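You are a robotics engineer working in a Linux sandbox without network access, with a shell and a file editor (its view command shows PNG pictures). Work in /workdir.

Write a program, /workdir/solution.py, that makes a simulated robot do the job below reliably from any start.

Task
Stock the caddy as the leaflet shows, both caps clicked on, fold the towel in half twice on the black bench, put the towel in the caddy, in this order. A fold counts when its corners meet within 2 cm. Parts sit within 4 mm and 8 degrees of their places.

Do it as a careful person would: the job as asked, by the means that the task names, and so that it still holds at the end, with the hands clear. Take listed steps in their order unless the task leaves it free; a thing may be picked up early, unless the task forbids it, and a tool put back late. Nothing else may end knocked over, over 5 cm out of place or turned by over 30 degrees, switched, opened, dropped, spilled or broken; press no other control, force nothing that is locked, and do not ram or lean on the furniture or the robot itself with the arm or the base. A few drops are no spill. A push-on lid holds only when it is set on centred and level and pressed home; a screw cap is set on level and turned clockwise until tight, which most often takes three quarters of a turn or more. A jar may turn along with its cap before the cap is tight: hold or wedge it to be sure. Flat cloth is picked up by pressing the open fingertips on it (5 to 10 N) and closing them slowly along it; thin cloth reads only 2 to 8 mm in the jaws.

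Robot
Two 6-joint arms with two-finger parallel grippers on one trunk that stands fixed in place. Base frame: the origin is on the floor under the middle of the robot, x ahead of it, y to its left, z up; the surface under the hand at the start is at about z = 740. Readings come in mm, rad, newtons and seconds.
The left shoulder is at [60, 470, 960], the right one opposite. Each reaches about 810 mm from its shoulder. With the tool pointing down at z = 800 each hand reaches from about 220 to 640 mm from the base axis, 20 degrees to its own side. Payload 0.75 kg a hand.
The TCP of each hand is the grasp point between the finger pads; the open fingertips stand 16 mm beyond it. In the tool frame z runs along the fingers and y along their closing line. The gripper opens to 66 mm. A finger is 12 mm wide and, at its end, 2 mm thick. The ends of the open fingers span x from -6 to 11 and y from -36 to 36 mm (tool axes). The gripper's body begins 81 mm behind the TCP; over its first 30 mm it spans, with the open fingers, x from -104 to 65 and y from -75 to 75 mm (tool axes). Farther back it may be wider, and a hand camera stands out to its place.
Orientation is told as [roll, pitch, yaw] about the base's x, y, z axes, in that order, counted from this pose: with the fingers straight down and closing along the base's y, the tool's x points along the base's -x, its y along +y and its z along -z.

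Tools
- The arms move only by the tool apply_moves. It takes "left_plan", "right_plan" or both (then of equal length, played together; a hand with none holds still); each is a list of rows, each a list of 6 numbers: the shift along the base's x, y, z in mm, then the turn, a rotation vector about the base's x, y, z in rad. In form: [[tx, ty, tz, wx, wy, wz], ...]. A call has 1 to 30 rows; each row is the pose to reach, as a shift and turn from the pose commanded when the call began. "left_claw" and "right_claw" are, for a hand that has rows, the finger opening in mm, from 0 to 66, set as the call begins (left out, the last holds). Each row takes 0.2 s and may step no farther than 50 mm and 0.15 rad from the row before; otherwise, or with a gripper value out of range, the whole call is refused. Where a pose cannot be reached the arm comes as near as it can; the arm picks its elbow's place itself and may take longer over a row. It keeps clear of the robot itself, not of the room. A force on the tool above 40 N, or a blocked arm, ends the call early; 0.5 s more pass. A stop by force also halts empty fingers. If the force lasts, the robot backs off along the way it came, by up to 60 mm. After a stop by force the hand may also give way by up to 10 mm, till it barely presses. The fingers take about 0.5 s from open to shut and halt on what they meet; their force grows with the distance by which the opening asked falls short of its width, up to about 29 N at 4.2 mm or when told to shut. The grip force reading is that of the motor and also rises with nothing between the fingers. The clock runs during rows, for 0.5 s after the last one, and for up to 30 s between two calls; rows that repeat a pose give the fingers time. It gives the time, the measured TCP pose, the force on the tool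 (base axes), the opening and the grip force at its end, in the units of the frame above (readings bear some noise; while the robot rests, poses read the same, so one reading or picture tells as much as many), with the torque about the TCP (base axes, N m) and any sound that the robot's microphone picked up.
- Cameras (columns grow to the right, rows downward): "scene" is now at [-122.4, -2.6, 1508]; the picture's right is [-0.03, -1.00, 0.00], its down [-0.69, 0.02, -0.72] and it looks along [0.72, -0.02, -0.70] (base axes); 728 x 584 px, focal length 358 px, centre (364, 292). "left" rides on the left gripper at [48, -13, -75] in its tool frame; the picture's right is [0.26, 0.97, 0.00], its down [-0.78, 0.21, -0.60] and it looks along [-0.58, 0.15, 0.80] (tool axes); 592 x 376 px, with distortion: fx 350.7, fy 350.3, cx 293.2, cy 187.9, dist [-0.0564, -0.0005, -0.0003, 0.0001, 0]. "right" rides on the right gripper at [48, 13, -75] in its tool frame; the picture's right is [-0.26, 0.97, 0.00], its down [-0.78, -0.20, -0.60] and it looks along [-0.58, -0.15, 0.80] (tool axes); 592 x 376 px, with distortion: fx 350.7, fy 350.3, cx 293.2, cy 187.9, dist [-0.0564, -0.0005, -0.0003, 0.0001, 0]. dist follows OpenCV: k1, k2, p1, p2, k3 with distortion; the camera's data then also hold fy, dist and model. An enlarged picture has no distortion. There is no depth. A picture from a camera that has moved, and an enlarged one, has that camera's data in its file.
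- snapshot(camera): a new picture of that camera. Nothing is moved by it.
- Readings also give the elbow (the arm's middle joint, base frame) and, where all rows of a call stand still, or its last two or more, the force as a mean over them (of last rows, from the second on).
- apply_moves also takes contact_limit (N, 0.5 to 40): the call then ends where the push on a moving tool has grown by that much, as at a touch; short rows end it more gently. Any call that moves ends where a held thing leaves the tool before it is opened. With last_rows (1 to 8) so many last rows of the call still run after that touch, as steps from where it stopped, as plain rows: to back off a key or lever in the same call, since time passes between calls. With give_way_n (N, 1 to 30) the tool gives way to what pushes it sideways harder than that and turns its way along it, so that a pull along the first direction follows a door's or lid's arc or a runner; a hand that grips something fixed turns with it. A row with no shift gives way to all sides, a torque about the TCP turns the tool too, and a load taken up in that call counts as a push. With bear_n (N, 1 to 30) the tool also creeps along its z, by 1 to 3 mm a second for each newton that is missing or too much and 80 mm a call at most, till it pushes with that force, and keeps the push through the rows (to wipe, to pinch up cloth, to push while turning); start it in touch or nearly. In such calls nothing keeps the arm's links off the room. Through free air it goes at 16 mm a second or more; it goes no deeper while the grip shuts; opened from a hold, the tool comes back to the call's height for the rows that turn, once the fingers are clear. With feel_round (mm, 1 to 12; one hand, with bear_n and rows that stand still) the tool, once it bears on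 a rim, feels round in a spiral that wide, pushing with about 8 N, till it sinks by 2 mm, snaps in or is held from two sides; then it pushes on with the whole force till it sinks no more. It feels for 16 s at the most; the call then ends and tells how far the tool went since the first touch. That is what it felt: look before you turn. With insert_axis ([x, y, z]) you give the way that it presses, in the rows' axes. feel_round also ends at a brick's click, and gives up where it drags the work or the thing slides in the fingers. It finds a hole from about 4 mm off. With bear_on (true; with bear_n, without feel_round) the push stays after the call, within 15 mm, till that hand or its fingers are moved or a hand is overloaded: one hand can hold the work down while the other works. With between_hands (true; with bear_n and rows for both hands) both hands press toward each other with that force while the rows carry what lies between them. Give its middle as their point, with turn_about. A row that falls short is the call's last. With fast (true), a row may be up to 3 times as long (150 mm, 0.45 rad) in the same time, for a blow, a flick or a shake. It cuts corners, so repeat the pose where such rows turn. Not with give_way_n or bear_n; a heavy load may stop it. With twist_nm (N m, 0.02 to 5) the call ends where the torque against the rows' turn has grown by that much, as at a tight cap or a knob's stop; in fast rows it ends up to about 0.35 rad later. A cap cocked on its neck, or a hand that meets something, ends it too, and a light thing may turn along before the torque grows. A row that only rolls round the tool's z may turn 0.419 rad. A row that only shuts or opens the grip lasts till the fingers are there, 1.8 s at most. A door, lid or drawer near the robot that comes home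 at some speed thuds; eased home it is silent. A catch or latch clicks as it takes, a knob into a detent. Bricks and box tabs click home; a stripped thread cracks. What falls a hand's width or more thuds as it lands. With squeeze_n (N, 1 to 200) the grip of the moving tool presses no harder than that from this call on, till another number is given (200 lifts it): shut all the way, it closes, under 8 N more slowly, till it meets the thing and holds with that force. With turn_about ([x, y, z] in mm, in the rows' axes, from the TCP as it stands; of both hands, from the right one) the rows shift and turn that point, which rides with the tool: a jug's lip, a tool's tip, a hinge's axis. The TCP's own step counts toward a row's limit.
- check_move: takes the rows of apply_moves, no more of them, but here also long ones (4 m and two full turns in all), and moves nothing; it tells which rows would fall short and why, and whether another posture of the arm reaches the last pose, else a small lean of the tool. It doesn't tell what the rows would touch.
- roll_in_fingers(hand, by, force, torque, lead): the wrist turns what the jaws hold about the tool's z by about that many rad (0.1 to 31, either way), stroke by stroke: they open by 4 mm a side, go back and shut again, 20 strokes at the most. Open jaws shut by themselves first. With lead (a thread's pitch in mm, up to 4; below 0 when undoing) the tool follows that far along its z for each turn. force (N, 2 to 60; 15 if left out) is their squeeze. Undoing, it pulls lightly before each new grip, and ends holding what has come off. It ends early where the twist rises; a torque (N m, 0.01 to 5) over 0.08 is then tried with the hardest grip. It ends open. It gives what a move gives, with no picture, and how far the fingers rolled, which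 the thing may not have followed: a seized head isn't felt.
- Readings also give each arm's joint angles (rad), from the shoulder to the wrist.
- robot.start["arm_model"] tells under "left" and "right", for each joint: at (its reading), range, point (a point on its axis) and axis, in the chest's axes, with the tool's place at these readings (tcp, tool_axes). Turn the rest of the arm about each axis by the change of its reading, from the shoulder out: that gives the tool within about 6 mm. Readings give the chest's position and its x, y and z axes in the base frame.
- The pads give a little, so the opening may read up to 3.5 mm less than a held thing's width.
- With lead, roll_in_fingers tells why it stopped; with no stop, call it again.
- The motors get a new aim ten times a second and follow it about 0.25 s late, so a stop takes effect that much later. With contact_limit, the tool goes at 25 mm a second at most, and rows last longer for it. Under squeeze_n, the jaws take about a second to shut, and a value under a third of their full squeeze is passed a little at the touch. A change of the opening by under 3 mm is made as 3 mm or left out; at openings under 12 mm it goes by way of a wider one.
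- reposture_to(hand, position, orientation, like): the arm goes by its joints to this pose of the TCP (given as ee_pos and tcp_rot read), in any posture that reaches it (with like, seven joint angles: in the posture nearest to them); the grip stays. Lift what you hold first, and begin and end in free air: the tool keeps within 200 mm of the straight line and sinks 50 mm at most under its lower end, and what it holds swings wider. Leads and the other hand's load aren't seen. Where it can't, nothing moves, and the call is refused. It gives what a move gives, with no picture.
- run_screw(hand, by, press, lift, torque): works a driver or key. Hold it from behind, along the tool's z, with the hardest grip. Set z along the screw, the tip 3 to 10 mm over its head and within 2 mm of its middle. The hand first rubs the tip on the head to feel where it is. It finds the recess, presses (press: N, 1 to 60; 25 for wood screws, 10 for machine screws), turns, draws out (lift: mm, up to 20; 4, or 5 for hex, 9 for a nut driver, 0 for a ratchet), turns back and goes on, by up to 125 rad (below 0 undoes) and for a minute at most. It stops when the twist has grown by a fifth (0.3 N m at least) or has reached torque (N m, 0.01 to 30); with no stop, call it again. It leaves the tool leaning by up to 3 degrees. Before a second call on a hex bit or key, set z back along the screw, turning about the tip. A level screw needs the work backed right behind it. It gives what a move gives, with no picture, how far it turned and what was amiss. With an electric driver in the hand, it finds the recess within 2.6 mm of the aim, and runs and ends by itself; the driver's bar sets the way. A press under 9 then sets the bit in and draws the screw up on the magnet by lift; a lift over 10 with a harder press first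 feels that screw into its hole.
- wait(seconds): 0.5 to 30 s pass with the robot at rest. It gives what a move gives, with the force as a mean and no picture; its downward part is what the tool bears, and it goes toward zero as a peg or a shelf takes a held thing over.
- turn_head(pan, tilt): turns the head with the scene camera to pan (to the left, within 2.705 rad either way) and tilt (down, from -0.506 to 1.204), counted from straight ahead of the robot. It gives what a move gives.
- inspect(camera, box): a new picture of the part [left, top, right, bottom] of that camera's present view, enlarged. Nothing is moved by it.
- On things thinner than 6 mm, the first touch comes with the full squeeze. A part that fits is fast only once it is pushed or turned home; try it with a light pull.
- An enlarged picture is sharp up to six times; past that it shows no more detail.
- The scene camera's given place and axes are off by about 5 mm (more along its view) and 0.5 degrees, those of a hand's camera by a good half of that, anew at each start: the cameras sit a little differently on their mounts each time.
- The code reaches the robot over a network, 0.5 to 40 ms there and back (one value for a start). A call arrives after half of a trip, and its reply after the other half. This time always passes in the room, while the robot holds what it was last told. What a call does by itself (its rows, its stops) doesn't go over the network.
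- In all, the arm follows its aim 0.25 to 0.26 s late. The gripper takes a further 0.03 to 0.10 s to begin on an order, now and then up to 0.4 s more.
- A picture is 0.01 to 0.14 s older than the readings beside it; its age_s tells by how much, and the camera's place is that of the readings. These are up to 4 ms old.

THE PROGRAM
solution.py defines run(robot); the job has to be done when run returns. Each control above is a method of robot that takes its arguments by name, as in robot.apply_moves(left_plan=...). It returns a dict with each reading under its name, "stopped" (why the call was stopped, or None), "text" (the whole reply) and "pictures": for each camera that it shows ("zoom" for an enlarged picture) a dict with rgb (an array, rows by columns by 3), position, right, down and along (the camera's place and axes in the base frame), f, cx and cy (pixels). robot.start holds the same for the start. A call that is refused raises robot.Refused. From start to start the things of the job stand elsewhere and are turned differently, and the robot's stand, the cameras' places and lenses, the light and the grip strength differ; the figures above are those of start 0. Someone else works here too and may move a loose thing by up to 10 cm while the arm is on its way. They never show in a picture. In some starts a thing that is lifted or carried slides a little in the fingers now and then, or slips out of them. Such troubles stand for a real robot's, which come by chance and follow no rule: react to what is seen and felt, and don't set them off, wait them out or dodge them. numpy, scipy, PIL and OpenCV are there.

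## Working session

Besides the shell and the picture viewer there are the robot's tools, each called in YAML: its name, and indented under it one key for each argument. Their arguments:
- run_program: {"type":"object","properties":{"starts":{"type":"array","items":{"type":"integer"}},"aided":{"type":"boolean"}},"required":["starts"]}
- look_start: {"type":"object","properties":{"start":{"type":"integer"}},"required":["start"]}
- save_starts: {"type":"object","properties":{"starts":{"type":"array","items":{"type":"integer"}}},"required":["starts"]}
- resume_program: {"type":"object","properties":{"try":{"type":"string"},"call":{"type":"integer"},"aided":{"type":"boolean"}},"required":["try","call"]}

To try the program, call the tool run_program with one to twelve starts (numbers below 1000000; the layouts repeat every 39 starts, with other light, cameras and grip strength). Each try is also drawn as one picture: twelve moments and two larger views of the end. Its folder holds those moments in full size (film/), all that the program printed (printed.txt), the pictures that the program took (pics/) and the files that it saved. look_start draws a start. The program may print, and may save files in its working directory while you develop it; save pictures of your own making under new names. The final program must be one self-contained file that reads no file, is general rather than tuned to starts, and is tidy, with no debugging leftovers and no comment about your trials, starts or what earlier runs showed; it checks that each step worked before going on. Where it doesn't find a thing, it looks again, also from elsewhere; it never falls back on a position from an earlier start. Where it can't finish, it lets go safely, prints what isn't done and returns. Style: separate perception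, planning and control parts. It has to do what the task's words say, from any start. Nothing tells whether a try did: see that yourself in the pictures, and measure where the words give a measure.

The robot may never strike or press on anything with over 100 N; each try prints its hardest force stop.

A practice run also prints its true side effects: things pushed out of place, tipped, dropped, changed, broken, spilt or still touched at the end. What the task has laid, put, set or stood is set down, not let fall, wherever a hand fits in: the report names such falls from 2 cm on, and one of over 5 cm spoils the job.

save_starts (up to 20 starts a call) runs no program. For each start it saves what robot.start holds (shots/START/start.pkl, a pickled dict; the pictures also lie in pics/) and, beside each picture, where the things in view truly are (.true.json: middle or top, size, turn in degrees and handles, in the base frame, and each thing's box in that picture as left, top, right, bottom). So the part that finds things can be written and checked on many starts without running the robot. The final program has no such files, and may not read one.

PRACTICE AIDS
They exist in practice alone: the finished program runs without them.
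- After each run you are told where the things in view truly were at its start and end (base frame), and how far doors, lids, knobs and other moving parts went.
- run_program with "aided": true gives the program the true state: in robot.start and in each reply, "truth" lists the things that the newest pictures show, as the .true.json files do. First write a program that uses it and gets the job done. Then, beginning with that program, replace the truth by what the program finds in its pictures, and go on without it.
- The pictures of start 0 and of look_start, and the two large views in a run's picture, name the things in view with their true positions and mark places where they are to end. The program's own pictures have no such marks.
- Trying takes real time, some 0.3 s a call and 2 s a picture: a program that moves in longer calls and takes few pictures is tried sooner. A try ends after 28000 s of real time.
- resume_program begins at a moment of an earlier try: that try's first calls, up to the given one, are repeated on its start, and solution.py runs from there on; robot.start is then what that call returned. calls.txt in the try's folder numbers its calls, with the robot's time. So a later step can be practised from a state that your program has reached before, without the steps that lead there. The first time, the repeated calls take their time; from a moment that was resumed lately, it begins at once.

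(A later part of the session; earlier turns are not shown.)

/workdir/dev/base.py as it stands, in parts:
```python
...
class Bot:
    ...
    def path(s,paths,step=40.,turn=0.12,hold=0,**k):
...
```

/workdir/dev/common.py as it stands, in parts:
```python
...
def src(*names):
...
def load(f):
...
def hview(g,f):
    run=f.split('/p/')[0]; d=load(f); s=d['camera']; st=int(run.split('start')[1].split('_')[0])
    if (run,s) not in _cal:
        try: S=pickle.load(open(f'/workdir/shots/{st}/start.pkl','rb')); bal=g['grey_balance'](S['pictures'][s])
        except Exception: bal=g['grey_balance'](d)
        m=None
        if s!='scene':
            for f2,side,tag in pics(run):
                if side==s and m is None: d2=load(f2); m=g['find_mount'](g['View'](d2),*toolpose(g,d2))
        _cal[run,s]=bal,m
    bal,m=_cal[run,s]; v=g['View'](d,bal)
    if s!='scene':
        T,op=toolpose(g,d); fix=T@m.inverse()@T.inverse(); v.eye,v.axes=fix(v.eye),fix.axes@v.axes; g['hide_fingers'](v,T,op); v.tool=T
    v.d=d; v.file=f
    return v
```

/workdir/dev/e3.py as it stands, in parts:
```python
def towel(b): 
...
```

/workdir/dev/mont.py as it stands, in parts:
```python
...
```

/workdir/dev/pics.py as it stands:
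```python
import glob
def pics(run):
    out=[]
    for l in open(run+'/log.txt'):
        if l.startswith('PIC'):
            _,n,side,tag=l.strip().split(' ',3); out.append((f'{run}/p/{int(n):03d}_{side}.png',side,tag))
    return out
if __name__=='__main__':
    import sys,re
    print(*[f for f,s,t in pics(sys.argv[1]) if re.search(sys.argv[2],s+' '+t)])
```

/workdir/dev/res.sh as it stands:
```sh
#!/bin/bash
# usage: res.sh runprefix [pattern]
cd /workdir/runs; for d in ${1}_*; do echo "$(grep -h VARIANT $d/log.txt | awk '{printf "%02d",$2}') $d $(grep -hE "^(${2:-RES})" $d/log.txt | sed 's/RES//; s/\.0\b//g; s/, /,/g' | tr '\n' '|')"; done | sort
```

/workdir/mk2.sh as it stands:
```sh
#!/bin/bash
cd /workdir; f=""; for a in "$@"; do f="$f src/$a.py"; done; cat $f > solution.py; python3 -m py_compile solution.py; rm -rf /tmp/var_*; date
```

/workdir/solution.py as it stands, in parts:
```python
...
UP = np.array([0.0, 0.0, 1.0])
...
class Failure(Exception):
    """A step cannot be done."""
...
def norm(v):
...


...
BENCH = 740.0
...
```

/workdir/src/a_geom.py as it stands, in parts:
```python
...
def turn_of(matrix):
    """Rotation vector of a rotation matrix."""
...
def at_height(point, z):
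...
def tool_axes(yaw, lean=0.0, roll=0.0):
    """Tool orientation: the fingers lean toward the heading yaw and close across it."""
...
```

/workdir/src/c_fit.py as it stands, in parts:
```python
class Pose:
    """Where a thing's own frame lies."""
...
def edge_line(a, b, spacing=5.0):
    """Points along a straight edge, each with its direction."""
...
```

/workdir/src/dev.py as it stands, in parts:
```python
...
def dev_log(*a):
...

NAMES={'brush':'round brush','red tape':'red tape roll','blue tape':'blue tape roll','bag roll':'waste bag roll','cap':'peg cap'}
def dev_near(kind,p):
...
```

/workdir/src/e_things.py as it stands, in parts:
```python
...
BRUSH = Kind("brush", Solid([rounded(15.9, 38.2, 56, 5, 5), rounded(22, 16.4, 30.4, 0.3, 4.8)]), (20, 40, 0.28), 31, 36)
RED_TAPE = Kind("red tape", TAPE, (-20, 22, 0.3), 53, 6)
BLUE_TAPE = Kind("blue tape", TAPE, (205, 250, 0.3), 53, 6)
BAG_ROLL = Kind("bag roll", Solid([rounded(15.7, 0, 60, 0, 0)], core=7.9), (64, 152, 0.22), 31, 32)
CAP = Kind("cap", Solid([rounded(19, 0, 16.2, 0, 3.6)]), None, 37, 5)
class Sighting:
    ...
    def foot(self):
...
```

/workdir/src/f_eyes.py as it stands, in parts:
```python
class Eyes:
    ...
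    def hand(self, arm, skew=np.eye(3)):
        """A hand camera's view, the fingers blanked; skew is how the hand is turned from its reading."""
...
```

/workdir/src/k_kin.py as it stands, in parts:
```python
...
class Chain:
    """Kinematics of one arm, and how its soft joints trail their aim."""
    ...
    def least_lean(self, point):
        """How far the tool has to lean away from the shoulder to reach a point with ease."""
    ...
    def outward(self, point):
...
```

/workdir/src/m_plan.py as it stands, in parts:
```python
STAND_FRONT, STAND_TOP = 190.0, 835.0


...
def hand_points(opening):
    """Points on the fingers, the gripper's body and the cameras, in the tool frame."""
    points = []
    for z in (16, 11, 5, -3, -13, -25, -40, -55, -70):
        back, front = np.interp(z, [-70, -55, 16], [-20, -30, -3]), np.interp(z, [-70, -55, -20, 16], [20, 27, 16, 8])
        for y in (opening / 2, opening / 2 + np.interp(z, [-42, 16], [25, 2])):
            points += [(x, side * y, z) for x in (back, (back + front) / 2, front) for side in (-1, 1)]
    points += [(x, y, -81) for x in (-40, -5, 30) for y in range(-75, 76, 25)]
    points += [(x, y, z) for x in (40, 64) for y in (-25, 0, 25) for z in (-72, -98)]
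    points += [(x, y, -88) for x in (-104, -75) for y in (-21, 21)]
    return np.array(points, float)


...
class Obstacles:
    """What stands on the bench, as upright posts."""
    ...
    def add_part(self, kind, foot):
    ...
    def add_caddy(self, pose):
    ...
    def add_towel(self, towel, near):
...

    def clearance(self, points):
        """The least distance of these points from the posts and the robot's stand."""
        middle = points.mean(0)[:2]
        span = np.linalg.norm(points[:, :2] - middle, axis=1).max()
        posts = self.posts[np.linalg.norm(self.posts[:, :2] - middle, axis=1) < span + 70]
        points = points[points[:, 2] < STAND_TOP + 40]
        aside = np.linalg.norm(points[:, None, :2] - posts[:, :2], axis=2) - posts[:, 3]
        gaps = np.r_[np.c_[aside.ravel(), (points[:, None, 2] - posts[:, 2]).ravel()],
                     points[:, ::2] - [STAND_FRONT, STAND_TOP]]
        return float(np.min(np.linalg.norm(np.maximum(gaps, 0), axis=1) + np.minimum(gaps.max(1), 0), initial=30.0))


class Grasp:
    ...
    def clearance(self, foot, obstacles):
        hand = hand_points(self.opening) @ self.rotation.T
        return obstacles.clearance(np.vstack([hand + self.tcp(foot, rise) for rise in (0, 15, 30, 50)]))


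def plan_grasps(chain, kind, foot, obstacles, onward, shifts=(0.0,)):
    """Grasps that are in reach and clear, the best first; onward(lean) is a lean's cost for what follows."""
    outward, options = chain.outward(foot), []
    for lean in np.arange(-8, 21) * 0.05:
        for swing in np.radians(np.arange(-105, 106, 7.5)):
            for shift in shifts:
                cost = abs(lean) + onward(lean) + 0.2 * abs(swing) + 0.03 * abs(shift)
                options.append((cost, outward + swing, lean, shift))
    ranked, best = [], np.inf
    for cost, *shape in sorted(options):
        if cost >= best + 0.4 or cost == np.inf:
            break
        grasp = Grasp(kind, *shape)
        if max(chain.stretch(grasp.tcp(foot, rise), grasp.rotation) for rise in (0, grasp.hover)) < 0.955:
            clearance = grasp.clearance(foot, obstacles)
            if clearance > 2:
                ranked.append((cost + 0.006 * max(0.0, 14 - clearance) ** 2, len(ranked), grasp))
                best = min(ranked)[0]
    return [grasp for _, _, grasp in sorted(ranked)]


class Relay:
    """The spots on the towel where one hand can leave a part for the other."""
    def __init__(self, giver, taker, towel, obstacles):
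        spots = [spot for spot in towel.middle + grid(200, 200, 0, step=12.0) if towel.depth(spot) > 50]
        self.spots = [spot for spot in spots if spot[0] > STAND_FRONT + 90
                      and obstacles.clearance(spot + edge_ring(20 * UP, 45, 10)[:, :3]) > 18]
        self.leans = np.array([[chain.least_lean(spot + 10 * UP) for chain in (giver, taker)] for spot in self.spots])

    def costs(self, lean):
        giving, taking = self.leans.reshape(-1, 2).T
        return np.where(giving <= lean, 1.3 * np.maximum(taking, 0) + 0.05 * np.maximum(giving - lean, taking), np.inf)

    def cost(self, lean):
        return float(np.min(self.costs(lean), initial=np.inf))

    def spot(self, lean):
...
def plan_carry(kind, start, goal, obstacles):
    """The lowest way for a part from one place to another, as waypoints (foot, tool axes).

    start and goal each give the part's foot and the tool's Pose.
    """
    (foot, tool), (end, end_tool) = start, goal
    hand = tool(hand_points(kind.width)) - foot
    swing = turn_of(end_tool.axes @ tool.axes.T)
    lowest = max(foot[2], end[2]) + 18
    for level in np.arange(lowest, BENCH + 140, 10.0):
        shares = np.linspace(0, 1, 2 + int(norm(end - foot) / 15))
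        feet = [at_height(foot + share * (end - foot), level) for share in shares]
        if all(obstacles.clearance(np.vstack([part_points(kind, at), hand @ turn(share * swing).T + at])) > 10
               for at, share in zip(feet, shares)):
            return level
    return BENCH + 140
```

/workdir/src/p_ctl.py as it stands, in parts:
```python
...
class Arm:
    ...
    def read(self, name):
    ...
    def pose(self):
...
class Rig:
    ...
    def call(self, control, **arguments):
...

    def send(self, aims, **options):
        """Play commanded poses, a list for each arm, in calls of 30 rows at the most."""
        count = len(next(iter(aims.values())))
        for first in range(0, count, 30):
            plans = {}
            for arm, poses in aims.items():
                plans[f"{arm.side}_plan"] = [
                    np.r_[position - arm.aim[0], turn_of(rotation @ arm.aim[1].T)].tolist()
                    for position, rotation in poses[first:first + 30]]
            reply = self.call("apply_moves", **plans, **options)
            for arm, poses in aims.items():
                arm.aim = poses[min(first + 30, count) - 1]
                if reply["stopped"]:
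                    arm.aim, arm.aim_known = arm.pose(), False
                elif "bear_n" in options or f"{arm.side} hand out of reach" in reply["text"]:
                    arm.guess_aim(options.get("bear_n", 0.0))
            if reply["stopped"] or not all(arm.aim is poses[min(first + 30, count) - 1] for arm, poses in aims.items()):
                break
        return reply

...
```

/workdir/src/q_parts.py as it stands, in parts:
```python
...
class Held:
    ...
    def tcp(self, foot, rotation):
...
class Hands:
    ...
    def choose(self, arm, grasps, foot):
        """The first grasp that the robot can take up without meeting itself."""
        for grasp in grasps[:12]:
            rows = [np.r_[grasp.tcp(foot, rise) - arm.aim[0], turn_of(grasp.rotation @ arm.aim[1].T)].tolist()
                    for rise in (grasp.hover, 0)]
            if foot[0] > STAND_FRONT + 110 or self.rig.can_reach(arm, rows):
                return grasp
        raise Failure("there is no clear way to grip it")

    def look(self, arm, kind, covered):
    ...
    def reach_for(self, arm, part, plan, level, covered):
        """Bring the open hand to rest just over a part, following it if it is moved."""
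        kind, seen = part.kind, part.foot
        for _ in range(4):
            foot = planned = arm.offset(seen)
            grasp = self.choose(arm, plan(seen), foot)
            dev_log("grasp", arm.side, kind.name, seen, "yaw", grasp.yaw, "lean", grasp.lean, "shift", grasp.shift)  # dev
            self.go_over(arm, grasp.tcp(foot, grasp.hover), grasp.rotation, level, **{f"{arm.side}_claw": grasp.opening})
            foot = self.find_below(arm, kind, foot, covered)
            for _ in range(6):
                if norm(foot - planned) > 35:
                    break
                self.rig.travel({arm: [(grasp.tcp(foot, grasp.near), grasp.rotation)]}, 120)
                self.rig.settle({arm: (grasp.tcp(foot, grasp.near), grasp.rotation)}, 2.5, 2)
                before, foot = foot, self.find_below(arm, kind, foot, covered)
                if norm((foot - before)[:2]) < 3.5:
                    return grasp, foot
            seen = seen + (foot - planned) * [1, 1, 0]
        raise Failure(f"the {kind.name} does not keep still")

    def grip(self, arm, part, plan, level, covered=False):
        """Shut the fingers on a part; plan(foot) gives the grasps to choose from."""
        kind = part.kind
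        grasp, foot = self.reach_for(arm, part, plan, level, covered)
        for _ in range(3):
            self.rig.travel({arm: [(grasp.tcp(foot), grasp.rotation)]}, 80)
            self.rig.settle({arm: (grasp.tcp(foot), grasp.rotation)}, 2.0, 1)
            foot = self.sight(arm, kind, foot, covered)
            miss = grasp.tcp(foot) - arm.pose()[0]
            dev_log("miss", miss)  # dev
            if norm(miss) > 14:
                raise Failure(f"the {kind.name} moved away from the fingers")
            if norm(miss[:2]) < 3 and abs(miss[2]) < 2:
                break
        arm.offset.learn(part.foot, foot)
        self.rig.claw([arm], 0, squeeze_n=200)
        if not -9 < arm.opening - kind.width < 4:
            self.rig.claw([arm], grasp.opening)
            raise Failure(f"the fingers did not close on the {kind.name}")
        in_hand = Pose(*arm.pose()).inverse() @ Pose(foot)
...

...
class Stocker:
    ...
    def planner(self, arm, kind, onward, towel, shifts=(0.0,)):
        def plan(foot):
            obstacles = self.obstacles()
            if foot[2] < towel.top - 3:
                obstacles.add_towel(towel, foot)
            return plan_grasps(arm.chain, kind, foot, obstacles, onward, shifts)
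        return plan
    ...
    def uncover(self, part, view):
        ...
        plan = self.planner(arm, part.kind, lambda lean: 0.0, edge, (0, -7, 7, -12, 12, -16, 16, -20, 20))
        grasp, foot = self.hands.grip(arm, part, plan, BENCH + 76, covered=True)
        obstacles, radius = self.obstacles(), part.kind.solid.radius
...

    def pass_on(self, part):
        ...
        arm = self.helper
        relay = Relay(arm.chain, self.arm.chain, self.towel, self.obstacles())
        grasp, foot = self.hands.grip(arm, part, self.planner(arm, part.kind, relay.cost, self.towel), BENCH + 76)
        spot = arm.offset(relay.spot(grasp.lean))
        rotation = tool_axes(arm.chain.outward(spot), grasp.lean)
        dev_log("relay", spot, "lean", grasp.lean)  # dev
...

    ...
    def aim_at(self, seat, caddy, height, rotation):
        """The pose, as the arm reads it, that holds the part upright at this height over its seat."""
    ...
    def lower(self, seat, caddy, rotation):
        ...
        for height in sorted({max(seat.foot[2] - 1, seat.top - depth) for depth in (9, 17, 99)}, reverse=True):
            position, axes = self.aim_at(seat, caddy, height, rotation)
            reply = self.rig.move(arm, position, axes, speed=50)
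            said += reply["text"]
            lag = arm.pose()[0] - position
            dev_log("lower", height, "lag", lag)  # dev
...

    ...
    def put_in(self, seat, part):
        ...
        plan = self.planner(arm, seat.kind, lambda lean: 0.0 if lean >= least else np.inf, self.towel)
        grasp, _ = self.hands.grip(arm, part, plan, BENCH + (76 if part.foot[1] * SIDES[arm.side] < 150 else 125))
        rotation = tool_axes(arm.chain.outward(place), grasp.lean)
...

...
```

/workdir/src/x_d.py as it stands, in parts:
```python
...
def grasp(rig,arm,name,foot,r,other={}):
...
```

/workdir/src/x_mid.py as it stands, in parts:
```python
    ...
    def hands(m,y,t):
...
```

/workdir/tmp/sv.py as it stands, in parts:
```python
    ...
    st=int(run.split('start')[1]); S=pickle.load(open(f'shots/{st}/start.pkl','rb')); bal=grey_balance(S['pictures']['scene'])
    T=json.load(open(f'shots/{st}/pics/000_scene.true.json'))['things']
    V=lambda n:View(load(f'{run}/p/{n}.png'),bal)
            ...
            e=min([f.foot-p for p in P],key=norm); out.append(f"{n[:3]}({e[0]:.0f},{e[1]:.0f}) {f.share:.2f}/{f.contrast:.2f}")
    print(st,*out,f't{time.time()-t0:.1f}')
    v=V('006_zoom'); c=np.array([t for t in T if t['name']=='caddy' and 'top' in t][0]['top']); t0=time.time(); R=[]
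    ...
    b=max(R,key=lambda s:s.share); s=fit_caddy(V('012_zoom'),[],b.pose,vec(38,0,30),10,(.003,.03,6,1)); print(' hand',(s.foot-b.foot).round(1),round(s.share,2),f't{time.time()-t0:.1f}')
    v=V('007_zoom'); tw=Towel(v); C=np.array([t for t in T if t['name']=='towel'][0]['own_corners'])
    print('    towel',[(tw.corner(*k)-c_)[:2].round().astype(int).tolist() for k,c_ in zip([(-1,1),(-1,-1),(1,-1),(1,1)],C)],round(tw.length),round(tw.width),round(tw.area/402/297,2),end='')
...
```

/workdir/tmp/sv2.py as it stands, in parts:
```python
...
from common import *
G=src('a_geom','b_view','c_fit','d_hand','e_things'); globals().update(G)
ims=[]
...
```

```bash
cd /workdir && grep -h RES runs/025_start23/log.txt | cut -c1-420; grep -rh -i "check\|short" runs/00*/printed.txt runs/00*/log.txt 2>/dev/null | cut -c1-400 | sort | uniq | head -8; grep -h "feel" runs/024_start10/log.txt | cut -c1-420 | head -12
```

```text
RES 0.97 [774.5, 470.0, 760.0] every row is in reach
RES 0.98 [780.5, 470.0, 760.0] left hand would fall short: row 1 (row 1: joint 2 at its end (1 is at the shoulder); short by 6.0 mm and 0.0 rad; no clear posture reaches the last pose from here; it does with the tool turned by [0.0, -0.262, 0.0] rad about the base axes)
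RES 0.99 [787.0, 470.0, 760.0] left hand would fall short: row 1 (row 1: joint 2 at its end (1 is at the shoulder); short by 14.0 mm and 0.017 rad; no clear posture reaches the last pose from here; it does with the tool turned by [0.0, -0.524, 0.0] rad about the base axes)
RES 1.0 [790.0, 470.0, 760.0] left hand would fall short: row 1 (row 1: joint 2 at its end (1 is at the shoulder); short by 18.0 mm and 0.017 rad; no clear posture reaches the last pose from here; it does with the tool turned by [0.0, -0.524, 0.0] rad about the base axes)
21 left t 26.5 cmd [260.0, 177.0, 773.0] err [3.6, -6.6, 23.9] [-1.41, 1.67, -1.26] F [1.8, -4.0, 2.7] op 4.1 33.3 ["left hand out of reach, approached as far as the arm can: row 8 (row 8: the arm would meet the robot's body; short by 9.0 mm and 0.017 rad)", "right hand out of reach, approached as far as the arm can: row 8 (row 8: the arm would meet the robot's body; short by 6.0 mm and 0.017 rad)
21 right t 26.5 cmd [263.0, -169.0, 773.0] err [5.3, 2.6, 21.6] [1.26, 1.44, 1.24] F [1.5, 4.9, 3.4] op 3.5 32.1 ["left hand out of reach, approached as far as the arm can: row 8 (row 8: the arm would meet the robot's body; short by 9.0 mm and 0.017 rad)", "right hand out of reach, approached as far as the arm can: row 8 (row 8: the arm would meet the robot's body; short by 6.0 mm and 0.017 rad)"]
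{'stopped': None, 'text': 'left hand would fall short: row 1, 2 (row 1: the arm is stretched; short by 101.0 mm and 0.0 rad; no clear posture reaches the last pose from here)', 'left hand would fall short': 'row 1, 2 (row 1: the arm is stretched; short by 101.0 mm and 0.0 rad; no clear posture reaches the last pose from here)', 'truth': [{'name': 'round brush', 'centre': [511.0, 266.0, 768.0], 'si
 # 41 56.5 apply R [570.1, -354.6, 801.1] F [-2.1, -4.9, 11.3] op 29.8 {'bear_n': 8, 'insert_axis': [0, 0, -1], 'feel_round': 6} ['the right tool went since the first touch: [-3.9, -0.1, -0.6]']
RES feel [-4.77, -0.12, -1.5] ["right joints allow a turn about the tool's z of: [2.967, -2.967]", 'the right tool went since the first touch: [-3.9, -0.1, -0.6]']
 # 87 121.6 apply R [571.2, -427.6, 789.5] F [-9.6, -6.8, 12.4] op 51.7 {'bear_n': 8, 'insert_axis': [0, 0, -1], 'feel_round': 6} ['the right tool went since the first touch: [-5.5, 0.5, -1.0]']
RES feel [-5.95, 0.17, -1.2] ["right joints allow a turn about the tool's z of: [2.967, -2.967]", 'the right tool went since the first touch: [-5.5, 0.5, -1.0]']
 # 128 167.5 apply R [568.5, -426.3, 806.8] F [-2.3, 0.1, 1.3] op 52.9 {'bear_n': 8, 'insert_axis': [0, 0, -1], 'feel_round': 6} ['the right tool went since the first touch: [-0.4, -0.8, -19.4]', 'stopped in row 4 (right hand): it sank and bears again, or is held from two sides; the commanded pose is now the measured one']
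RES feel [0.06, -0.83, 1.0] ["right joints allow a turn about the tool's z of: [2.967, -2.967]", 'the right tool went since the first touch: [-0.4, -0.8, -19.4]', 'stopped in row 4 (right hand): it sank and bears again, or is held from two sides; the commanded pose is now the measured one']
 # 178 238.0 apply R [567.9, -499.1, 816.8] F [-8.0, -3.3, 8.6] op 30.0 {'bear_n': 8, 'insert_axis': [0, 0, -1], 'feel_round': 6} ['the right tool went since the first touch: [-1.9, -1.6, -1.2]']
RES feel [-2.35, -1.49, -1.3] ["right joints allow a turn about the tool's z of: [2.967, -2.967]", 'the right tool went since the first touch: [-1.9, -1.6, -1.2]']
 # 225 301.4 apply R [565.1, -428.0, 827.5] F [1.3, 1.1, 2.1] op 36.7 {'bear_n': 18, 'insert_axis': [0, 0, -1], 'feel_round': 6} ['the right tool went since the first touch: [-0.8, 3.4, -8.1]', 'heard: snap', 'stopped in row 4 (right hand): it sank and bears again, or is held from two sides; the commanded pose is now the measured one']
RES feel [-0.45, 3.41, 0.0] ["right joints allow a turn about the tool's z of: [2.967, -2.967]", 'the right tool went since the first touch: [-0.8, 3.4, -8.1]', 'heard: snap', 'stopped in row 4 (right hand): it sank and bears again, or is held from two sides; the commanded pose is now the measured one']
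 # 272 362.1 apply R [568.1, -498.3, 849.4] F [-1.2, 0.1, 1.0] op 36.4 {'bear_n': 18, 'insert_axis': [0, 0, -1], 'feel_round': 6} ['the right tool went since the first touch: [-0.4, 3.6, -8.0]', 'heard: snap', 'stopped in row 4 (right hand): it sank and bears again, or is held from two sides; the commanded pose is now the measured one']
RES feel [0.15, 3.14, 0.3] ["right joints allow a turn about the tool's z of: [2.967, -2.967]", 'the right tool went since the first touch: [-0.4, 3.6, -8.0]', 'heard: snap', 'stopped in row 4 (right hand): it sank and bears again, or is held from two sides; the commanded pose is now the measured one']
```

```bash
cd /workdir && python3 - <<'E'
s=open('src/p_ctl.py').read()
s=s.replace('''    def send(self, aims''','''    def can_reach(self, arm, poses):
        rows = [np.r_[position - arm.aim[0], turn_of(rotation @ arm.aim[1].T)].tolist() for position, rotation in poses]
        reply = self.call("check_move", **{f"{arm.side}_plan": rows})
        dev_log("check", reply["text"][:200])  # dev
        return "fall short" not in reply["text"]

    def send(self, aims''',1)
open('src/p_ctl.py','w').write(s)
s=open('src/q_parts.py').read()
s=s.replace('''            rows = [np.r_[grasp.tcp(foot, rise) - arm.aim[0], turn_of(grasp.rotation @ arm.aim[1].T)].tolist()
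                    for rise in (grasp.hover, 0)]
            if foot[0] > STAND_FRONT + 110 or self.rig.can_reach(arm, rows):''','''            poses = [(grasp.tcp(foot, rise), grasp.rotation) for rise in (grasp.hover, 0)]
            if foot[0] > STAND_FRONT + 130 or self.rig.can_reach(arm, poses):''')
s=s.replace('''            position, axes = self.aim_at(seat, caddy, height, rotation)
''','''            position, axes = self.aim_at(seat, caddy, height, rotation)
            if position[2] > arm.pose()[0][2]:
                continue
''')
open('src/q_parts.py','w').write(s)
E
cat > tmp/pl.py <<'E'
import sys; sys.path.insert(0,'dev')
from common import *
G=src('a_geom','b_view','c_fit','d_hand','e_things','k_kin','m_plan'); globals().update(G)
NM={'round brush':BRUSH,'red tape roll':RED_TAPE,'blue tape roll':BLUE_TAPE,'waste bag roll':BAG_ROLL,'peg cap':CAP}
class TW(Towel):
    def __init__(s,C):
        s.top=746; s.outline=np.vstack([edge_line(a,b,3)[:,:3] for a,b in zip(C,np.roll(C,-1,0))]); s.polygon=np.float32(s.outline[:,:2]); s.middle=at_height(C.mean(0),746)
for st in range(39):
    S=pickle.load(open(f'shots/{st}/start.pkl','rb')); L,R=Chain(S,'left'),Chain(S,'right'); t0=time.time()
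    T=json.load(open(f'shots/{st}/pics/000_scene.true.json'))['things']; tw=TW(np.array([t for t in T if t['name']=='towel'][0]['own_corners']))
    cad=Pose(at_height([t for t in T if t['name']=='caddy' and 'top' in t][0]['top'],740))
    P=[(k,at_height(t['centre'],740)) for n,k in NM.items() for t in sorted([t for t in T if t['name']==n],key=lambda t:R.least_lean(np.array(t['centre'])))]; out=[]
    for i,(k,f) in enumerate(P):
        O=Obstacles(); O.add_caddy(cad); [O.add_part(*p) for p in P[i+1:]]; rl=Relay(L,R,tw,O); O2=copy.deepcopy(O); O2.add_towel(tw,f)
        g=plan_grasps(L,k,f,O2,rl.cost)
        if not g: out.append(f'{k.name[:3]} NONE'); continue
        g=g[0]; sp=rl.spot(g.lean); r=tool_axes(L.outward(sp),g.lean); tool=Pose(g.tcp(f),g.rotation)
        lv=plan_carry(k,(f,tool),(sp,Pose(sp+r@g.rotation.T@g.offset,r)),O)
        out.append(f'{np.degrees(g.yaw-L.outward(f)):.0f}/{np.degrees(g.lean):.0f} c{g.clearance(f,O2):.0f} R{np.degrees(R.least_lean(sp)):.0f} h{lv-740:.0f}')
    print(st,' | '.join(out),f't{time.time()-t0:.1f}')
E
python3 tmp/pl.py
```

```text
0 0/0 c30 R1 h24 | 0/0 c30 R1 h34 | 22/37 c12 R-16 h24 | 0/32 c30 R-16 h24 | 0/0 c25 R1 h24 | 0/0 c30 R1 h24 t1.3
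1 22/0 c16 R-9 h24 | 0/0 c30 R-9 h24 | 0/0 c24 R-9 h24 | 0/0 c30 R-9 h24 | 0/9 c30 R-16 h24 | 0/3 c30 R-13 h24 t1.4
2 0/0 c26 R-7 h24 | 0/0 c30 R-7 h24 | 0/32 c30 R-17 h24 | 0/0 c30 R-7 h24 | 0/0 c14 R-7 h24 | 0/0 c17 R-7 h24 t2.5
3 0/0 c30 R-15 h24 | 0/0 c30 R-15 h24 | 0/11 c30 R-17 h24 | 0/0 c24 R-15 h34 | 30/-14 c12 R-13 h24 | 0/0 c30 R-15 h24 t1.3
4 0/11 c30 R0 h34 | 0/11 c30 R0 h74 | 0/11 c22 R0 h24 | 0/11 c30 R0 h34 | 0/11 c17 R0 h24 | 0/11 c30 R0 h24 t2.8
5 0/0 c30 R-3 h24 | 0/0 c30 R-3 h34 | -75/17 c2 R-13 h24 | 0/57 c30 R-17 h24 | 0/0 c30 R-3 h24 | 0/0 c30 R-3 h24 t10.4
6 0/23 c30 R1 h24 | 0/20 c30 R1 h24 | 0/20 c30 R1 h74 | 0/20 c30 R1 h24 | 0/20 c30 R1 h34 | 0/20 c30 R1 h24 t1.1
7 0/14 c30 R0 h34 | 15/40 c12 R-14 h24 | 0/14 c30 R0 h34 | 0/14 c30 R0 h24 | 0/14 c30 R0 h24 | 0/14 c19 R0 h24 t2.1
8 0/3 c30 R-2 h34 | 0/3 c30 R-2 h24 | 0/3 c30 R-2 h34 | 0/3 c30 R-2 h24 | 0/3 c24 R-2 h24 | 0/3 c30 R-2 h24 t2.2
9 0/3 c30 R-7 h24 | 0/0 c30 R-7 h34 | 0/0 c16 R-7 h24 | 0/0 c30 R-7 h24 | 0/-11 c12 R1 h24 | 0/0 c30 R-7 h24 t2.0
10 0/0 c30 R-11 h24 | 0/0 c30 R-11 h34 | 0/0 c26 R-11 h34 | 0/0 c30 R-11 h34 | 0/0 c30 R-11 h24 | 0/0 c30 R-11 h24 t0.8
11 0/6 c30 R1 h34 | 0/6 c30 R1 h24 | 0/6 c30 R1 h74 | 0/6 c30 R1 h24 | 0/6 c30 R1 h24 | 0/6 c30 R1 h24 t2.4
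12 0/20 c30 R0 h24 | 0/20 c23 R0 h34 | 0/20 c30 R0 h24 | 0/34 c30 R-6 h24 | 0/20 c30 R0 h34 | 0/20 c30 R0 h24 t1.1
13 0/9 c30 R1 h34 | 0/9 c30 R1 h34 | 0/9 c28 R1 h24 | 0/9 c30 R1 h24 | 0/9 c30 R1 h24 | 0/9 c30 R1 h24 t1.2
14 0/0 c30 R-13 h34 | 0/0 c30 R-13 h24 | 0/0 c30 R-13 h24 | 0/0 c30 R-13 h24 | 0/29 c30 R-17 h24 | 0/0 c30 R-13 h24 t0.8
15 0/23 c30 R-15 h74 | 0/0 c22 R-3 h74 | 0/0 c30 R-3 h24 | 0/0 c30 R-3 h24 | 0/0 c30 R-3 h24 | 0/32 c30 R-17 h24 t0.9
16 0/37 c30 R-17 h24 | 0/0 c30 R-6 h24 | 0/0 c13 R-6 h24 | 0/0 c30 R-6 h24 | 0/0 c30 R-6 h24 | 0/0 c30 R-6 h24 t0.8
17 0/6 c30 R0 h34 | 7/43 c5 R-17 h34 | 0/6 c30 R0 h24 | 0/9 c30 R-3 h34 | 0/6 c30 R0 h24 | 0/6 c19 R0 h24 t2.1
18 0/0 c30 R-16 h74 | 0/0 c24 R-16 h34 | 15/-11 c10 R-9 h34 | 0/0 c27 R-16 h24 | 0/3 c13 R-16 h24 | 0/0 c30 R-16 h24 t6.5
19 0/0 c30 R-1 h24 | 0/0 c30 R-1 h24 | 0/0 c30 R-1 h24 | 0/23 c30 R-13 h24 | 0/0 c30 R-1 h24 | 0/0 c30 R-1 h24 t0.7
20 0/6 c30 R1 h34 | 0/6 c30 R1 h74 | 0/26 c30 R-9 h24 | 0/6 c30 R1 h34 | 0/6 c30 R1 h24 | -15/6 c13 R1 h24 t4.2
21 0/0 c30 R-10 h34 | 7/0 c15 R-10 h24 | 0/0 c23 R-10 h24 | 0/0 c30 R-10 h24 | 0/26 c30 R-17 h34 | 0/17 c30 R-16 h24 t1.5
22 0/0 c30 R-9 h24 | 0/0 c30 R-9 h24 | 0/32 c30 R-17 h24 | 0/0 c30 R-9 h24 | 0/0 c30 R-9 h24 | 0/0 c30 R-9 h24 t0.8
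23 0/0 c30 R-8 h24 | -22/57 c17 R-17 h24 | 0/0 c30 R-8 h24 | 0/0 c30 R-8 h24 | 0/11 c24 R-15 h34 | 0/0 c26 R-8 h24 t1.1
24 0/9 c30 R1 h24 | 0/9 c30 R1 h24 | 0/9 c30 R1 h34 | 0/9 c30 R1 h24 | 0/9 c30 R1 h24 | 0/14 c30 R-5 h24 t1.7
25 0/0 c29 R-7 h24 | 0/0 c30 R-7 h24 | 0/40 c30 R-17 h24 | 0/0 c30 R-7 h24 | 0/0 c30 R-7 h24 | 0/0 c30 R-7 h24 t0.8
26 0/0 c30 R-10 h24 | 0/0 c25 R-10 h24 | 0/0 c30 R-10 h74 | 0/0 c30 R-10 h24 | 0/0 c30 R-10 h24 | 0/0 c30 R-10 h24 t0.9
27 0/0 c30 R-2 h24 | 0/37 c25 R-17 h24 | 0/0 c30 R-2 h24 | 0/0 c30 R-2 h24 | 0/0 c30 R-2 h24 | 0/3 c30 R-6 h24 t1.9
28 0/0 c30 R-3 h24 | 0/23 c30 R-15 h24 | 0/0 c23 R-3 h24 | 0/34 c30 R-17 h24 | 0/0 c30 R-3 h24 | 0/0 c30 R-3 h24 t1.1
29 0/23 c30 R-5 h24 | 0/14 c23 R1 h34 | 0/14 c30 R1 h24 | 0/37 c30 R-10 h24 | 0/14 c30 R1 h34 | 0/14 c30 R1 h24 t1.0
30 0/0 c30 R-13 h34 | 0/23 c12 R-17 h74 | 0/0 c28 R-13 h24 | 0/3 c30 R-13 h24 | 0/0 c30 R-13 h24 | 0/0 c30 R-13 h24 t0.9
31 0/9 c30 R-7 h34 | 0/0 c30 R-1 h34 | 0/0 c30 R-1 h24 | 0/0 c30 R-1 h24 | 0/0 c30 R-1 h24 | 0/0 c30 R-1 h24 t0.8
32 0/0 c30 R-13 h24 | 22/-14 c13 R-10 h24 | 0/0 c30 R-13 h74 | 0/0 c30 R-13 h24 | 0/0 c30 R-13 h24 | 0/3 c30 R-16 h24 t1.0
33 0/0 c30 R-14 h34 | 0/0 c27 R-14 h34 | 0/0 c30 R-14 h24 | 0/0 c30 R-14 h24 | 0/0 c30 R-14 h24 | 0/0 c30 R-14 h24 t0.9
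34 0/0 c30 R-3 h34 | 0/3 c30 R-3 h34 | 0/0 c30 R-3 h24 | 0/0 c30 R-3 h24 | -53/0 c12 R-3 h24 | 0/6 c30 R-7 h24 t6.8
35 0/14 c30 R0 h24 | 0/14 c30 R0 h74 | 0/17 c30 R0 h24 | 0/14 c30 R0 h24 | 0/14 c30 R0 h24 | 7/40 c11 R-8 h24 t4.8
36 0/0 c30 R-14 h34 | 0/0 c26 R-14 h34 | 0/0 c30 R-14 h24 | 0/0 c30 R-14 h24 | 0/29 c30 R-17 h34 | 0/-9 c13 R-10 h24 t0.9
37 0/11 c30 R1 h34 | 0/11 c28 R1 h34 | 0/11 c30 R1 h24 | 0/11 c30 R1 h24 | 0/11 c30 R1 h24 | 0/11 c30 R1 h24 t0.9
38 0/0 c30 R-10 h24 | 0/0 c30 R-10 h24 | 0/0 c21 R-10 h74 | 0/0 c30 R-10 h24 | -15/0 c13 R-10 h24 | 0/0 c30 R-10 h24 t4.1
```

```bash
cd /workdir && python3 - <<'E'
s=open('src/m_plan.py').read()
s=s.replace('''    points += [(x, y, z) for x in (40, 64) for y in (-25, 0, 25) for z in (-72, -98)]
''','''    points += [(x, y, z) for x, z in ((52, -72), (62, -76), (66, -86), (52, -100), (38, -86)) for y in (-25, 0, 25)]
''')
s=s.replace('''    def clearance(self, points):''','''    def shift(self, by):
        self.posts[:, :3] += by

    def clearance(self, points):''')
s=s.replace('''        return obstacles.clearance(np.vstack([hand + self.tcp(foot, rise) for rise in (0, 15, 30, 50)]))
''','''        body = hand[hand @ self.rotation[:, 2] < -60] + self.offset
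        return min(body[:, 2].min() - 6, obstacles.clearance(np.vstack([hand + self.tcp(foot, rise) for rise in (0, 15, 30, 50)])))

    def stretch(self, chain, foot):
        return max(chain.stretch(self.tcp(foot, rise), self.rotation) for rise in (0, self.hover))
''')
s=s.replace('''        if max(chain.stretch(grasp.tcp(foot, rise), grasp.rotation) for rise in (0, grasp.hover)) < 0.955:
            clearance = grasp.clearance(foot, obstacles)
            if clearance > 2:
                ranked.append((cost + 0.006 * max(0.0, 14 - clearance) ** 2, len(ranked), grasp))
''','''        stretch = grasp.stretch(chain, foot)
        if stretch < FULL_STRETCH:
            clearance = grasp.clearance(foot, obstacles)
            if clearance > 2:
                cost += 0.006 * max(0.0, 14 - clearance) ** 2 + 8 * max(0.0, stretch - 0.95)
                ranked.append((cost, len(ranked), grasp))
''')
s=s.replace("np.arange(-8, 21) * 0.05","np.arange(-10, 28) * 0.04")
s=s.replace("STAND_FRONT, STAND_TOP = 190.0, 835.0","STAND_FRONT, STAND_TOP = 190.0, 835.0\nFULL_STRETCH = 0.968")
s=s.replace('''        self.leans = np.array([[chain.least_lean(spot + 10 * UP) for chain in (giver, taker)] for spot in self.spots])

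    def costs(self, lean):
        giving, taking = self.leans.reshape(-1, 2).T
        return np.where(giving <= lean, 1.3 * np.maximum(taking, 0) + 0.05 * np.maximum(giving - lean, taking), np.inf)

    def cost(self, lean):
        return float(np.min(self.costs(lean), initial=np.inf))
''','''        if not self.spots:
            raise Failure("there is no room on the towel to pass a part on")
        self.leans = np.array([[arm.chain.least_lean(arm.offset(spot) + 10 * UP) for spot in self.spots]
                               for arm in (giver, taker)]).clip(-1, 2)

    def costs(self, lean):
        giving, taking = self.leans
        return 10 * np.maximum(giving - lean, 0) + 1.3 * np.maximum(taking, 0) + 0.05 * np.maximum(giving - lean, taking)

    def cost(self, lean):
        return float(self.costs(lean).min())
''')
s=s.replace('''    """The lowest way for a part from one place to another, as waypoints (foot, tool axes).''','''    """The lowest level at which a part's foot gets from one place to another.''')
open('src/m_plan.py','w').write(s)
s=open('src/q_parts.py').read()
s=s.replace('''        kind, seen = part.kind, part.foot
        for _ in range(4):
            foot = planned = arm.offset(seen)
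            grasp = self.choose(arm, plan(seen), foot)
''','''        kind, seen, foot = part.kind, part.foot, arm.offset(part.foot)
        for _ in range(5):
            planned = foot
            grasp = self.choose(arm, plan(seen, foot), foot)
''')
s=s.replace('''                if norm(foot - planned) > 35:
                    break
''','''                if norm(foot - planned) > 32 or grasp.stretch(arm.chain, foot) > FULL_STRETCH + 0.002:
                    break
''')
s=s.replace('''            seen = seen + (foot - planned) * [1, 1, 0]
''','''            if norm(foot - planned) > 32:
                seen = seen + (foot - planned) * [1, 1, 0]
''')
s=s.replace('''        """Shut the fingers on a part; plan(foot) gives the grasps to choose from."""''','''        """Shut the fingers on a part; plan(foot as seen, foot as read) gives the grasps to choose from."""''')
s=s.replace('''        def plan(foot):
            obstacles = self.obstacles()
            if foot[2] < towel.top - 3:
                obstacles.add_towel(towel, foot)
''','''        def plan(seen, foot):
            obstacles = self.obstacles()
            if seen[2] < towel.top - 3:
                obstacles.add_towel(towel, seen)
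            obstacles.shift(foot - seen)
''')
s=s.replace('''        relay = Relay(arm.chain, self.arm.chain, self.towel, self.obstacles())
        grasp, foot = self.hands.grip(arm, part, self.planner(arm, part.kind, relay.cost, self.towel), BENCH + 76)
        spot = arm.offset(relay.spot(grasp.lean))
''','''        onward = Relay(arm, self.arm, self.towel, self.obstacles()).cost
        grasp = self.hands.grip(arm, part, self.planner(arm, part.kind, onward, self.towel), BENCH + 76)
        relay = Relay(arm, self.arm, self.towel, self.obstacles())
        spot = arm.offset(relay.spot(grasp.lean))
''')
s=s.replace("        return grasp, foot\n\n    def check_hold","        return grasp\n\n    def check_hold").replace("grasp, foot = self.hands.grip(","grasp = self.hands.grip(").replace("grasp, _ = self.hands.grip(","grasp = self.hands.grip(")
open('src/q_parts.py','w').write(s)
s=open('tmp/pl.py').read()
s=s.replace("rl=Relay(L,R,tw,O)","A=lambda c:type('A',(),dict(chain=c,offset=staticmethod(lambda p:p))); rl=Relay(A(L),A(R),tw,O)").replace("for st in range(39)","for st in (5,7,17,23,25,35,28)")
open('tmp/pl.py','w').write(s)
E
python3 tmp/pl.py; cat > mk3.sh <<'E'
#!/bin/bash
cd /workdir; ./mk2.sh a_geom b_view c_fit d_hand e_things f_eyes dev k_kin m_plan p_ctl q_parts "$@"; python3 -m pyflakes solution.py 2>/dev/null | head
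E
chmod +x mk3.sh; ./mk3.sh x_p
```

```text
5 0/0 c30 R-3 h24 | 0/0 c30 R-3 h34 | -75/18 c2 R-13 h24 | 0/55 c30 R-17 h24 | 0/0 c30 R-3 h24 | 0/0 c30 R-3 h24 t17.4
7 0/7 c30 R5 h34 | 15/39 c12 R-10 h24 | 0/7 c30 R5 h34 | 0/7 c30 R5 h34 | 0/7 c30 R5 h24 | 0/7 c20 R5 h24 t3.1
17 0/5 c30 R0 h34 | 7/41 c8 R-17 h34 | 0/5 c30 R0 h24 | 0/9 c30 R-3 h34 | 0/5 c30 R0 h24 | 0/5 c19 R0 h24 t2.6
23 0/0 c30 R-8 h24 | 0/46 c15 R-17 h24 | 0/0 c30 R-8 h24 | 0/0 c30 R-8 h24 | 0/11 c24 R-15 h34 | 0/0 c26 R-8 h24 t1.5
25 0/0 c29 R-7 h24 | 0/0 c30 R-7 h24 | 0/39 c30 R-17 h24 | 0/0 c30 R-7 h24 | 0/0 c30 R-7 h24 | 0/0 c30 R-7 h24 t1.0
35 0/14 c30 R0 h24 | 0/14 c30 R0 h74 | 0/16 c30 R0 h24 | 0/14 c30 R0 h24 | 0/14 c30 R0 h24 | 7/41 c11 R-10 h24 t7.7
28 0/0 c30 R-3 h24 | 0/23 c30 R-15 h24 | 0/0 c23 R-3 h24 | 0/34 c30 R-17 h24 | 0/0 c30 R-3 h24 | 0/0 c30 R-3 h24 t1.5
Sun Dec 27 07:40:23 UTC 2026
```

run_program:
  starts: [10,23]
  aided: true

```text
start 10: the program ran to its end; ended at 65 s after 60 calls; force stops 0; side effects: none; picture: runs/027_start10/film.png
truly, at the start (base frame, mm): round brush middle [334.0, 305.0, 768.0], turned 169.0 degrees; red tape roll middle [563.0, 255.0, 749.0], turned -150.0 degrees; blue tape roll middle [454.0, 272.0, 749.0], turned -118.0 degrees; waste bag roll middle [415.0, 454.0, 770.0], turned 69.0 degrees; peg cap middle [431.0, 372.0, 748.0], turned -127.0 degrees; peg cap middle [471.0, 193.0, 748.0], turned -86.0 degrees; towel middle [421.0, -90.0, 743.0], its own corners [[274.0, 122.0, 743.0], [265.0, -280.0, 743.0], [562.0, -296.0, 743.0], [570.0, 106.0, 743.0]], 100% lying open; black bench top [564.0, -80.0, 740.0], turned 0.0 degrees; caddy top [410.0, -425.0, 744.0], turned -90.0 degrees; caddy middle [448.0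, -425.0, 790.0], turned -90.0 degrees; leaflet middle [761.0, -337.0, 873.0], turned -93.0 degrees
truly, at the end (base frame, mm): round brush middle [334.0, 305.0, 768.0], turned 169.0 degrees; red tape roll middle [563.0, 255.0, 749.0], turned -150.0 degrees; blue tape roll middle [454.0, 272.0, 749.0], turned -118.0 degrees; waste bag roll middle [415.0, 454.0, 770.0], turned 69.0 degrees; peg cap middle [431.0, 372.0, 748.0], turned -127.0 degrees; peg cap middle [471.0, 193.0, 748.0], turned -86.0 degrees; towel middle [421.0, -90.0, 743.0], its own corners [[274.0, 122.0, 743.0], [265.0, -280.0, 743.0], [562.0, -296.0, 743.0], [570.0, 106.0, 743.0]], 100% lying open; black bench top [564.0, -80.0, 740.0], turned 0.0 degrees; caddy top [410.0, -425.0, 744.0], turned -90.0 degrees; caddy middle [448.0, -425.0, 790.0], turned -90.0 degrees; leaflet middle [761.0, -337.0, 873.0], turned -93.0 degrees

start 23: the program ran to its end; ended at 401 s after 378 calls; force stops 0; side effects: none; picture: runs/027_start23/film.png
truly, at the start (base frame, mm): round brush middle [291.0, 258.0, 768.0], turned -108.0 degrees; red tape roll middle [744.0, 230.0, 749.0], turned -55.0 degrees; blue tape roll middle [450.0, 245.0, 749.0], turned 56.0 degrees; waste bag roll middle [440.0, 438.0, 770.0], turned -33.0 degrees; peg cap middle [629.0, 247.0, 748.0], turned -99.0 degrees; peg cap middle [562.0, 209.0, 748.0], turned -4.0 degrees; towel middle [432.0, -39.0, 743.0], its own corners [[295.0, 180.0, 743.0], [267.0, -221.0, 743.0], [563.0, -251.0, 743.0], [590.0, 150.0, 743.0]], 100% lying open; black bench top [564.0, -30.0, 740.0], turned 0.0 degrees; caddy top [410.0, -375.0, 744.0], turned -90.0 degrees; caddy middle [448.0, -375.0, 790.0], turned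 -90.0 degrees
truly, at the end (base frame, mm): round brush middle [569.0, -304.0, 780.0], turned -160.0 degrees; red tape roll middle [570.0, -381.0, 779.0], turned -143.0 degrees; blue tape roll middle [570.0, -379.0, 798.0], turned -18.0 degrees; waste bag roll middle [569.0, -450.0, 800.0], turned -85.0 degrees; peg cap middle [570.0, -450.0, 840.0], turned 172.0 degrees; peg cap middle [571.0, -380.0, 818.0], turned -114.0 degrees; towel middle [440.0, -30.0, 745.0], its own corners [[297.0, 176.0, 743.0], [271.0, -166.0, 743.0], [554.0, -251.0, 743.0], [593.0, 150.0, 743.0]], 93% lying open; black bench top [564.0, -30.0, 740.0], turned 0.0 degrees; caddy top [409.0, -375.0, 744.0], turned -90.0 degrees; caddy middle [446.0, -376.0, 790.0], turned -90.0 degrees; leaflet middle [750.0, -371.0, 873.0], turned -83.0 degrees
truly, parts that move: mailer tuck flap turns from 90 (shut) to 0 (open) degrees: -0 at the start, -0 to -0 on the way, -0 at the end
```

```bash
cd /workdir; dev/res.sh 027; grep -v '^ #' runs/027_start10/log.txt | cut -c1-230 | sed 's/, /,/g' | head -90
```

```text
 027_start10  FAIL 17 bru the hand camera does not make out the caddy| FAIL 25 bru the hand camera does not make out the caddy| FAIL 33 bru the hand camera does not make out the caddy| FAIL 41 bru the hand camera does not make out the caddy| FAIL 49 bru the hand camera does not make out the caddy| FAIL 57 bru the hand camera does not make out the caddy| done 0 64.8|
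 027_start23  seated bru [-2.35,-0.05,0.41] 0.37 0.9 0.65| seated red [-0.92,0.6,2.67] 1.08 0.78 0.72| seated blu [0.59,-0.79,0.16] 1.38 0.99 0.99| seated bag [2.14,-2.2,-5.15] 0.37 0.97 0.81| seated bag [1.56,-0.25,-3.84] 0.2 1 0.81| seated cap [3.71,-0.83,-3.18] 0.27 1 0.45| seated cap [-1.82,1.59,1.83] 0.29 1 0.92| done 6 400.5|
scene caddy [407.9,-409.1,740.0] yaw 0.2 tilt 0.1 q 0.85 1.0 537 true [410.0,-425.0,744.0] -90.0
survey red tape [566.1,267.0,740.0] 0.68 brush [336.1,314.7,740.0] 0.92 cap [472.6,204.0,740.0] 0.84 cap [433.5,383.0,740.0] 0.81 bag roll [417.3,465.3,740.0] 0.69 blue tape [456.5,282.5,740.0] 0.77
LEAFLET 7
mount left [1.65,1.69,1.84]
mount right [-1.55,-1.66,1.32]
scene caddy [407.9,-409.1,740.0] yaw 0.2 tilt 0.1 q 0.85 0.99 537 true [410.0,-425.0,744.0] -90.0
survey red tape [566.1,267.1,740.0] 0.66 brush [336.1,314.7,740.0] 0.92 cap [472.6,204.0,740.0] 0.84 cap [433.6,383.1,740.0] 0.81 bag roll [417.4,465.4,740.0] 0.69 blue tape [456.5,282.5,740.0] 0.77
hand caddy [408.4,-423.1,732.8] yaw 0.3 tilt 4.0 q 0.51 0.81 231 d [-1.67,-14.58,2.87] true [410.0,-425.0,744.0] -90.0
RES FAIL 17 bru the hand camera does not make out the caddy
scene caddy [407.9,-409.1,740.0] yaw 0.2 tilt 0.1 q 0.86 1.0 537 true [410.0,-425.0,744.0] -90.0
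survey red tape [566.1,267.0,740.0] 0.67 brush [336.1,314.7,740.0] 0.92 cap [472.6,204.0,740.0] 0.85 cap [433.6,383.0,740.0] 0.82 bag roll [417.2,465.3,740.0] 0.67 blue tape [456.5,282.5,740.0] 0.77
hand caddy [407.8,-423.6,733.3] yaw 0.5 tilt 4.0 q 0.49 0.81 232 d [-2.29,-14.43,3.31] true [410.0,-425.0,744.0] -90.0
RES FAIL 25 bru the hand camera does not make out the caddy
scene caddy [407.9,-409.1,740.0] yaw 0.2 tilt 0.1 q 0.85 0.99 537 true [410.0,-425.0,744.0] -90.0
survey red tape [566.1,267.1,740.0] 0.67 brush [336.1,314.7,740.0] 0.92 cap [472.6,204.0,740.0] 0.85 cap [433.6,383.1,740.0] 0.82 bag roll [417.3,465.2,740.0] 0.68 blue tape [456.5,282.5,740.0] 0.77
hand caddy [404.5,-421.7,730.4] yaw -0.1 tilt 4.4 q 0.37 0.8 238 d [-6.23,-13.36,2.76] true [410.0,-425.0,744.0] -90.0
RES FAIL 33 bru the hand camera does not make out the caddy
scene caddy [407.9,-409.1,740.0] yaw 0.2 tilt 0.1 q 0.86 0.99 537 true [410.0,-425.0,744.0] -90.0
survey red tape [566.2,267.0,740.0] 0.67 brush [336.1,314.7,740.0] 0.92 cap [472.6,204.0,740.0] 0.83 cap [433.6,383.1,740.0] 0.82 bag roll [417.3,465.4,740.0] 0.7 blue tape [456.5,282.5,740.0] 0.77
hand caddy [404.1,-421.5,730.7] yaw -0.3 tilt 3.8 q 0.46 0.81 244 d [-6.13,-13.51,1.38] true [410.0,-425.0,744.0] -90.0
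RES FAIL 41 bru the hand camera does not make out the caddy
scene caddy [407.9,-409.1,740.0] yaw 0.2 tilt 0.1 q 0.86 0.99 537 true [410.0,-425.0,744.0] -90.0
survey red tape [566.1,267.1,740.0] 0.67 brush [336.1,314.7,740.0] 0.91 cap [472.6,204.0,740.0] 0.83 cap [433.6,383.0,740.0] 0.81 bag roll [417.3,465.4,740.0] 0.69 blue tape [456.5,282.5,740.0] 0.76
hand caddy [408.4,-424.2,731.4] yaw 0.6 tilt 4.5 q 0.48 0.8 231 d [-2.13,-14.66,3.21] true [410.0,-425.0,744.0] -90.0
RES FAIL 49 bru the hand camera does not make out the caddy
scene caddy [407.9,-409.1,740.0] yaw 0.2 tilt 0.1 q 0.87 0.99 537 true [410.0,-425.0,744.0] -90.0
survey red tape [566.1,267.0,740.0] 0.68 brush [336.1,314.7,740.0] 0.91 cap [472.6,204.0,740.0] 0.82 cap [433.6,383.1,740.0] 0.8 bag roll [417.4,465.3,740.0] 0.7 blue tape [456.5,282.5,740.0] 0.76
hand caddy [410.1,-424.4,730.0] yaw 0.2 tilt 3.5 q 0.54 0.81 233 d [0.06,-15.71,-0.2] true [410.0,-425.0,744.0] -90.0
RES FAIL 57 bru the hand camera does not make out the caddy
RES done 0 64.8
```

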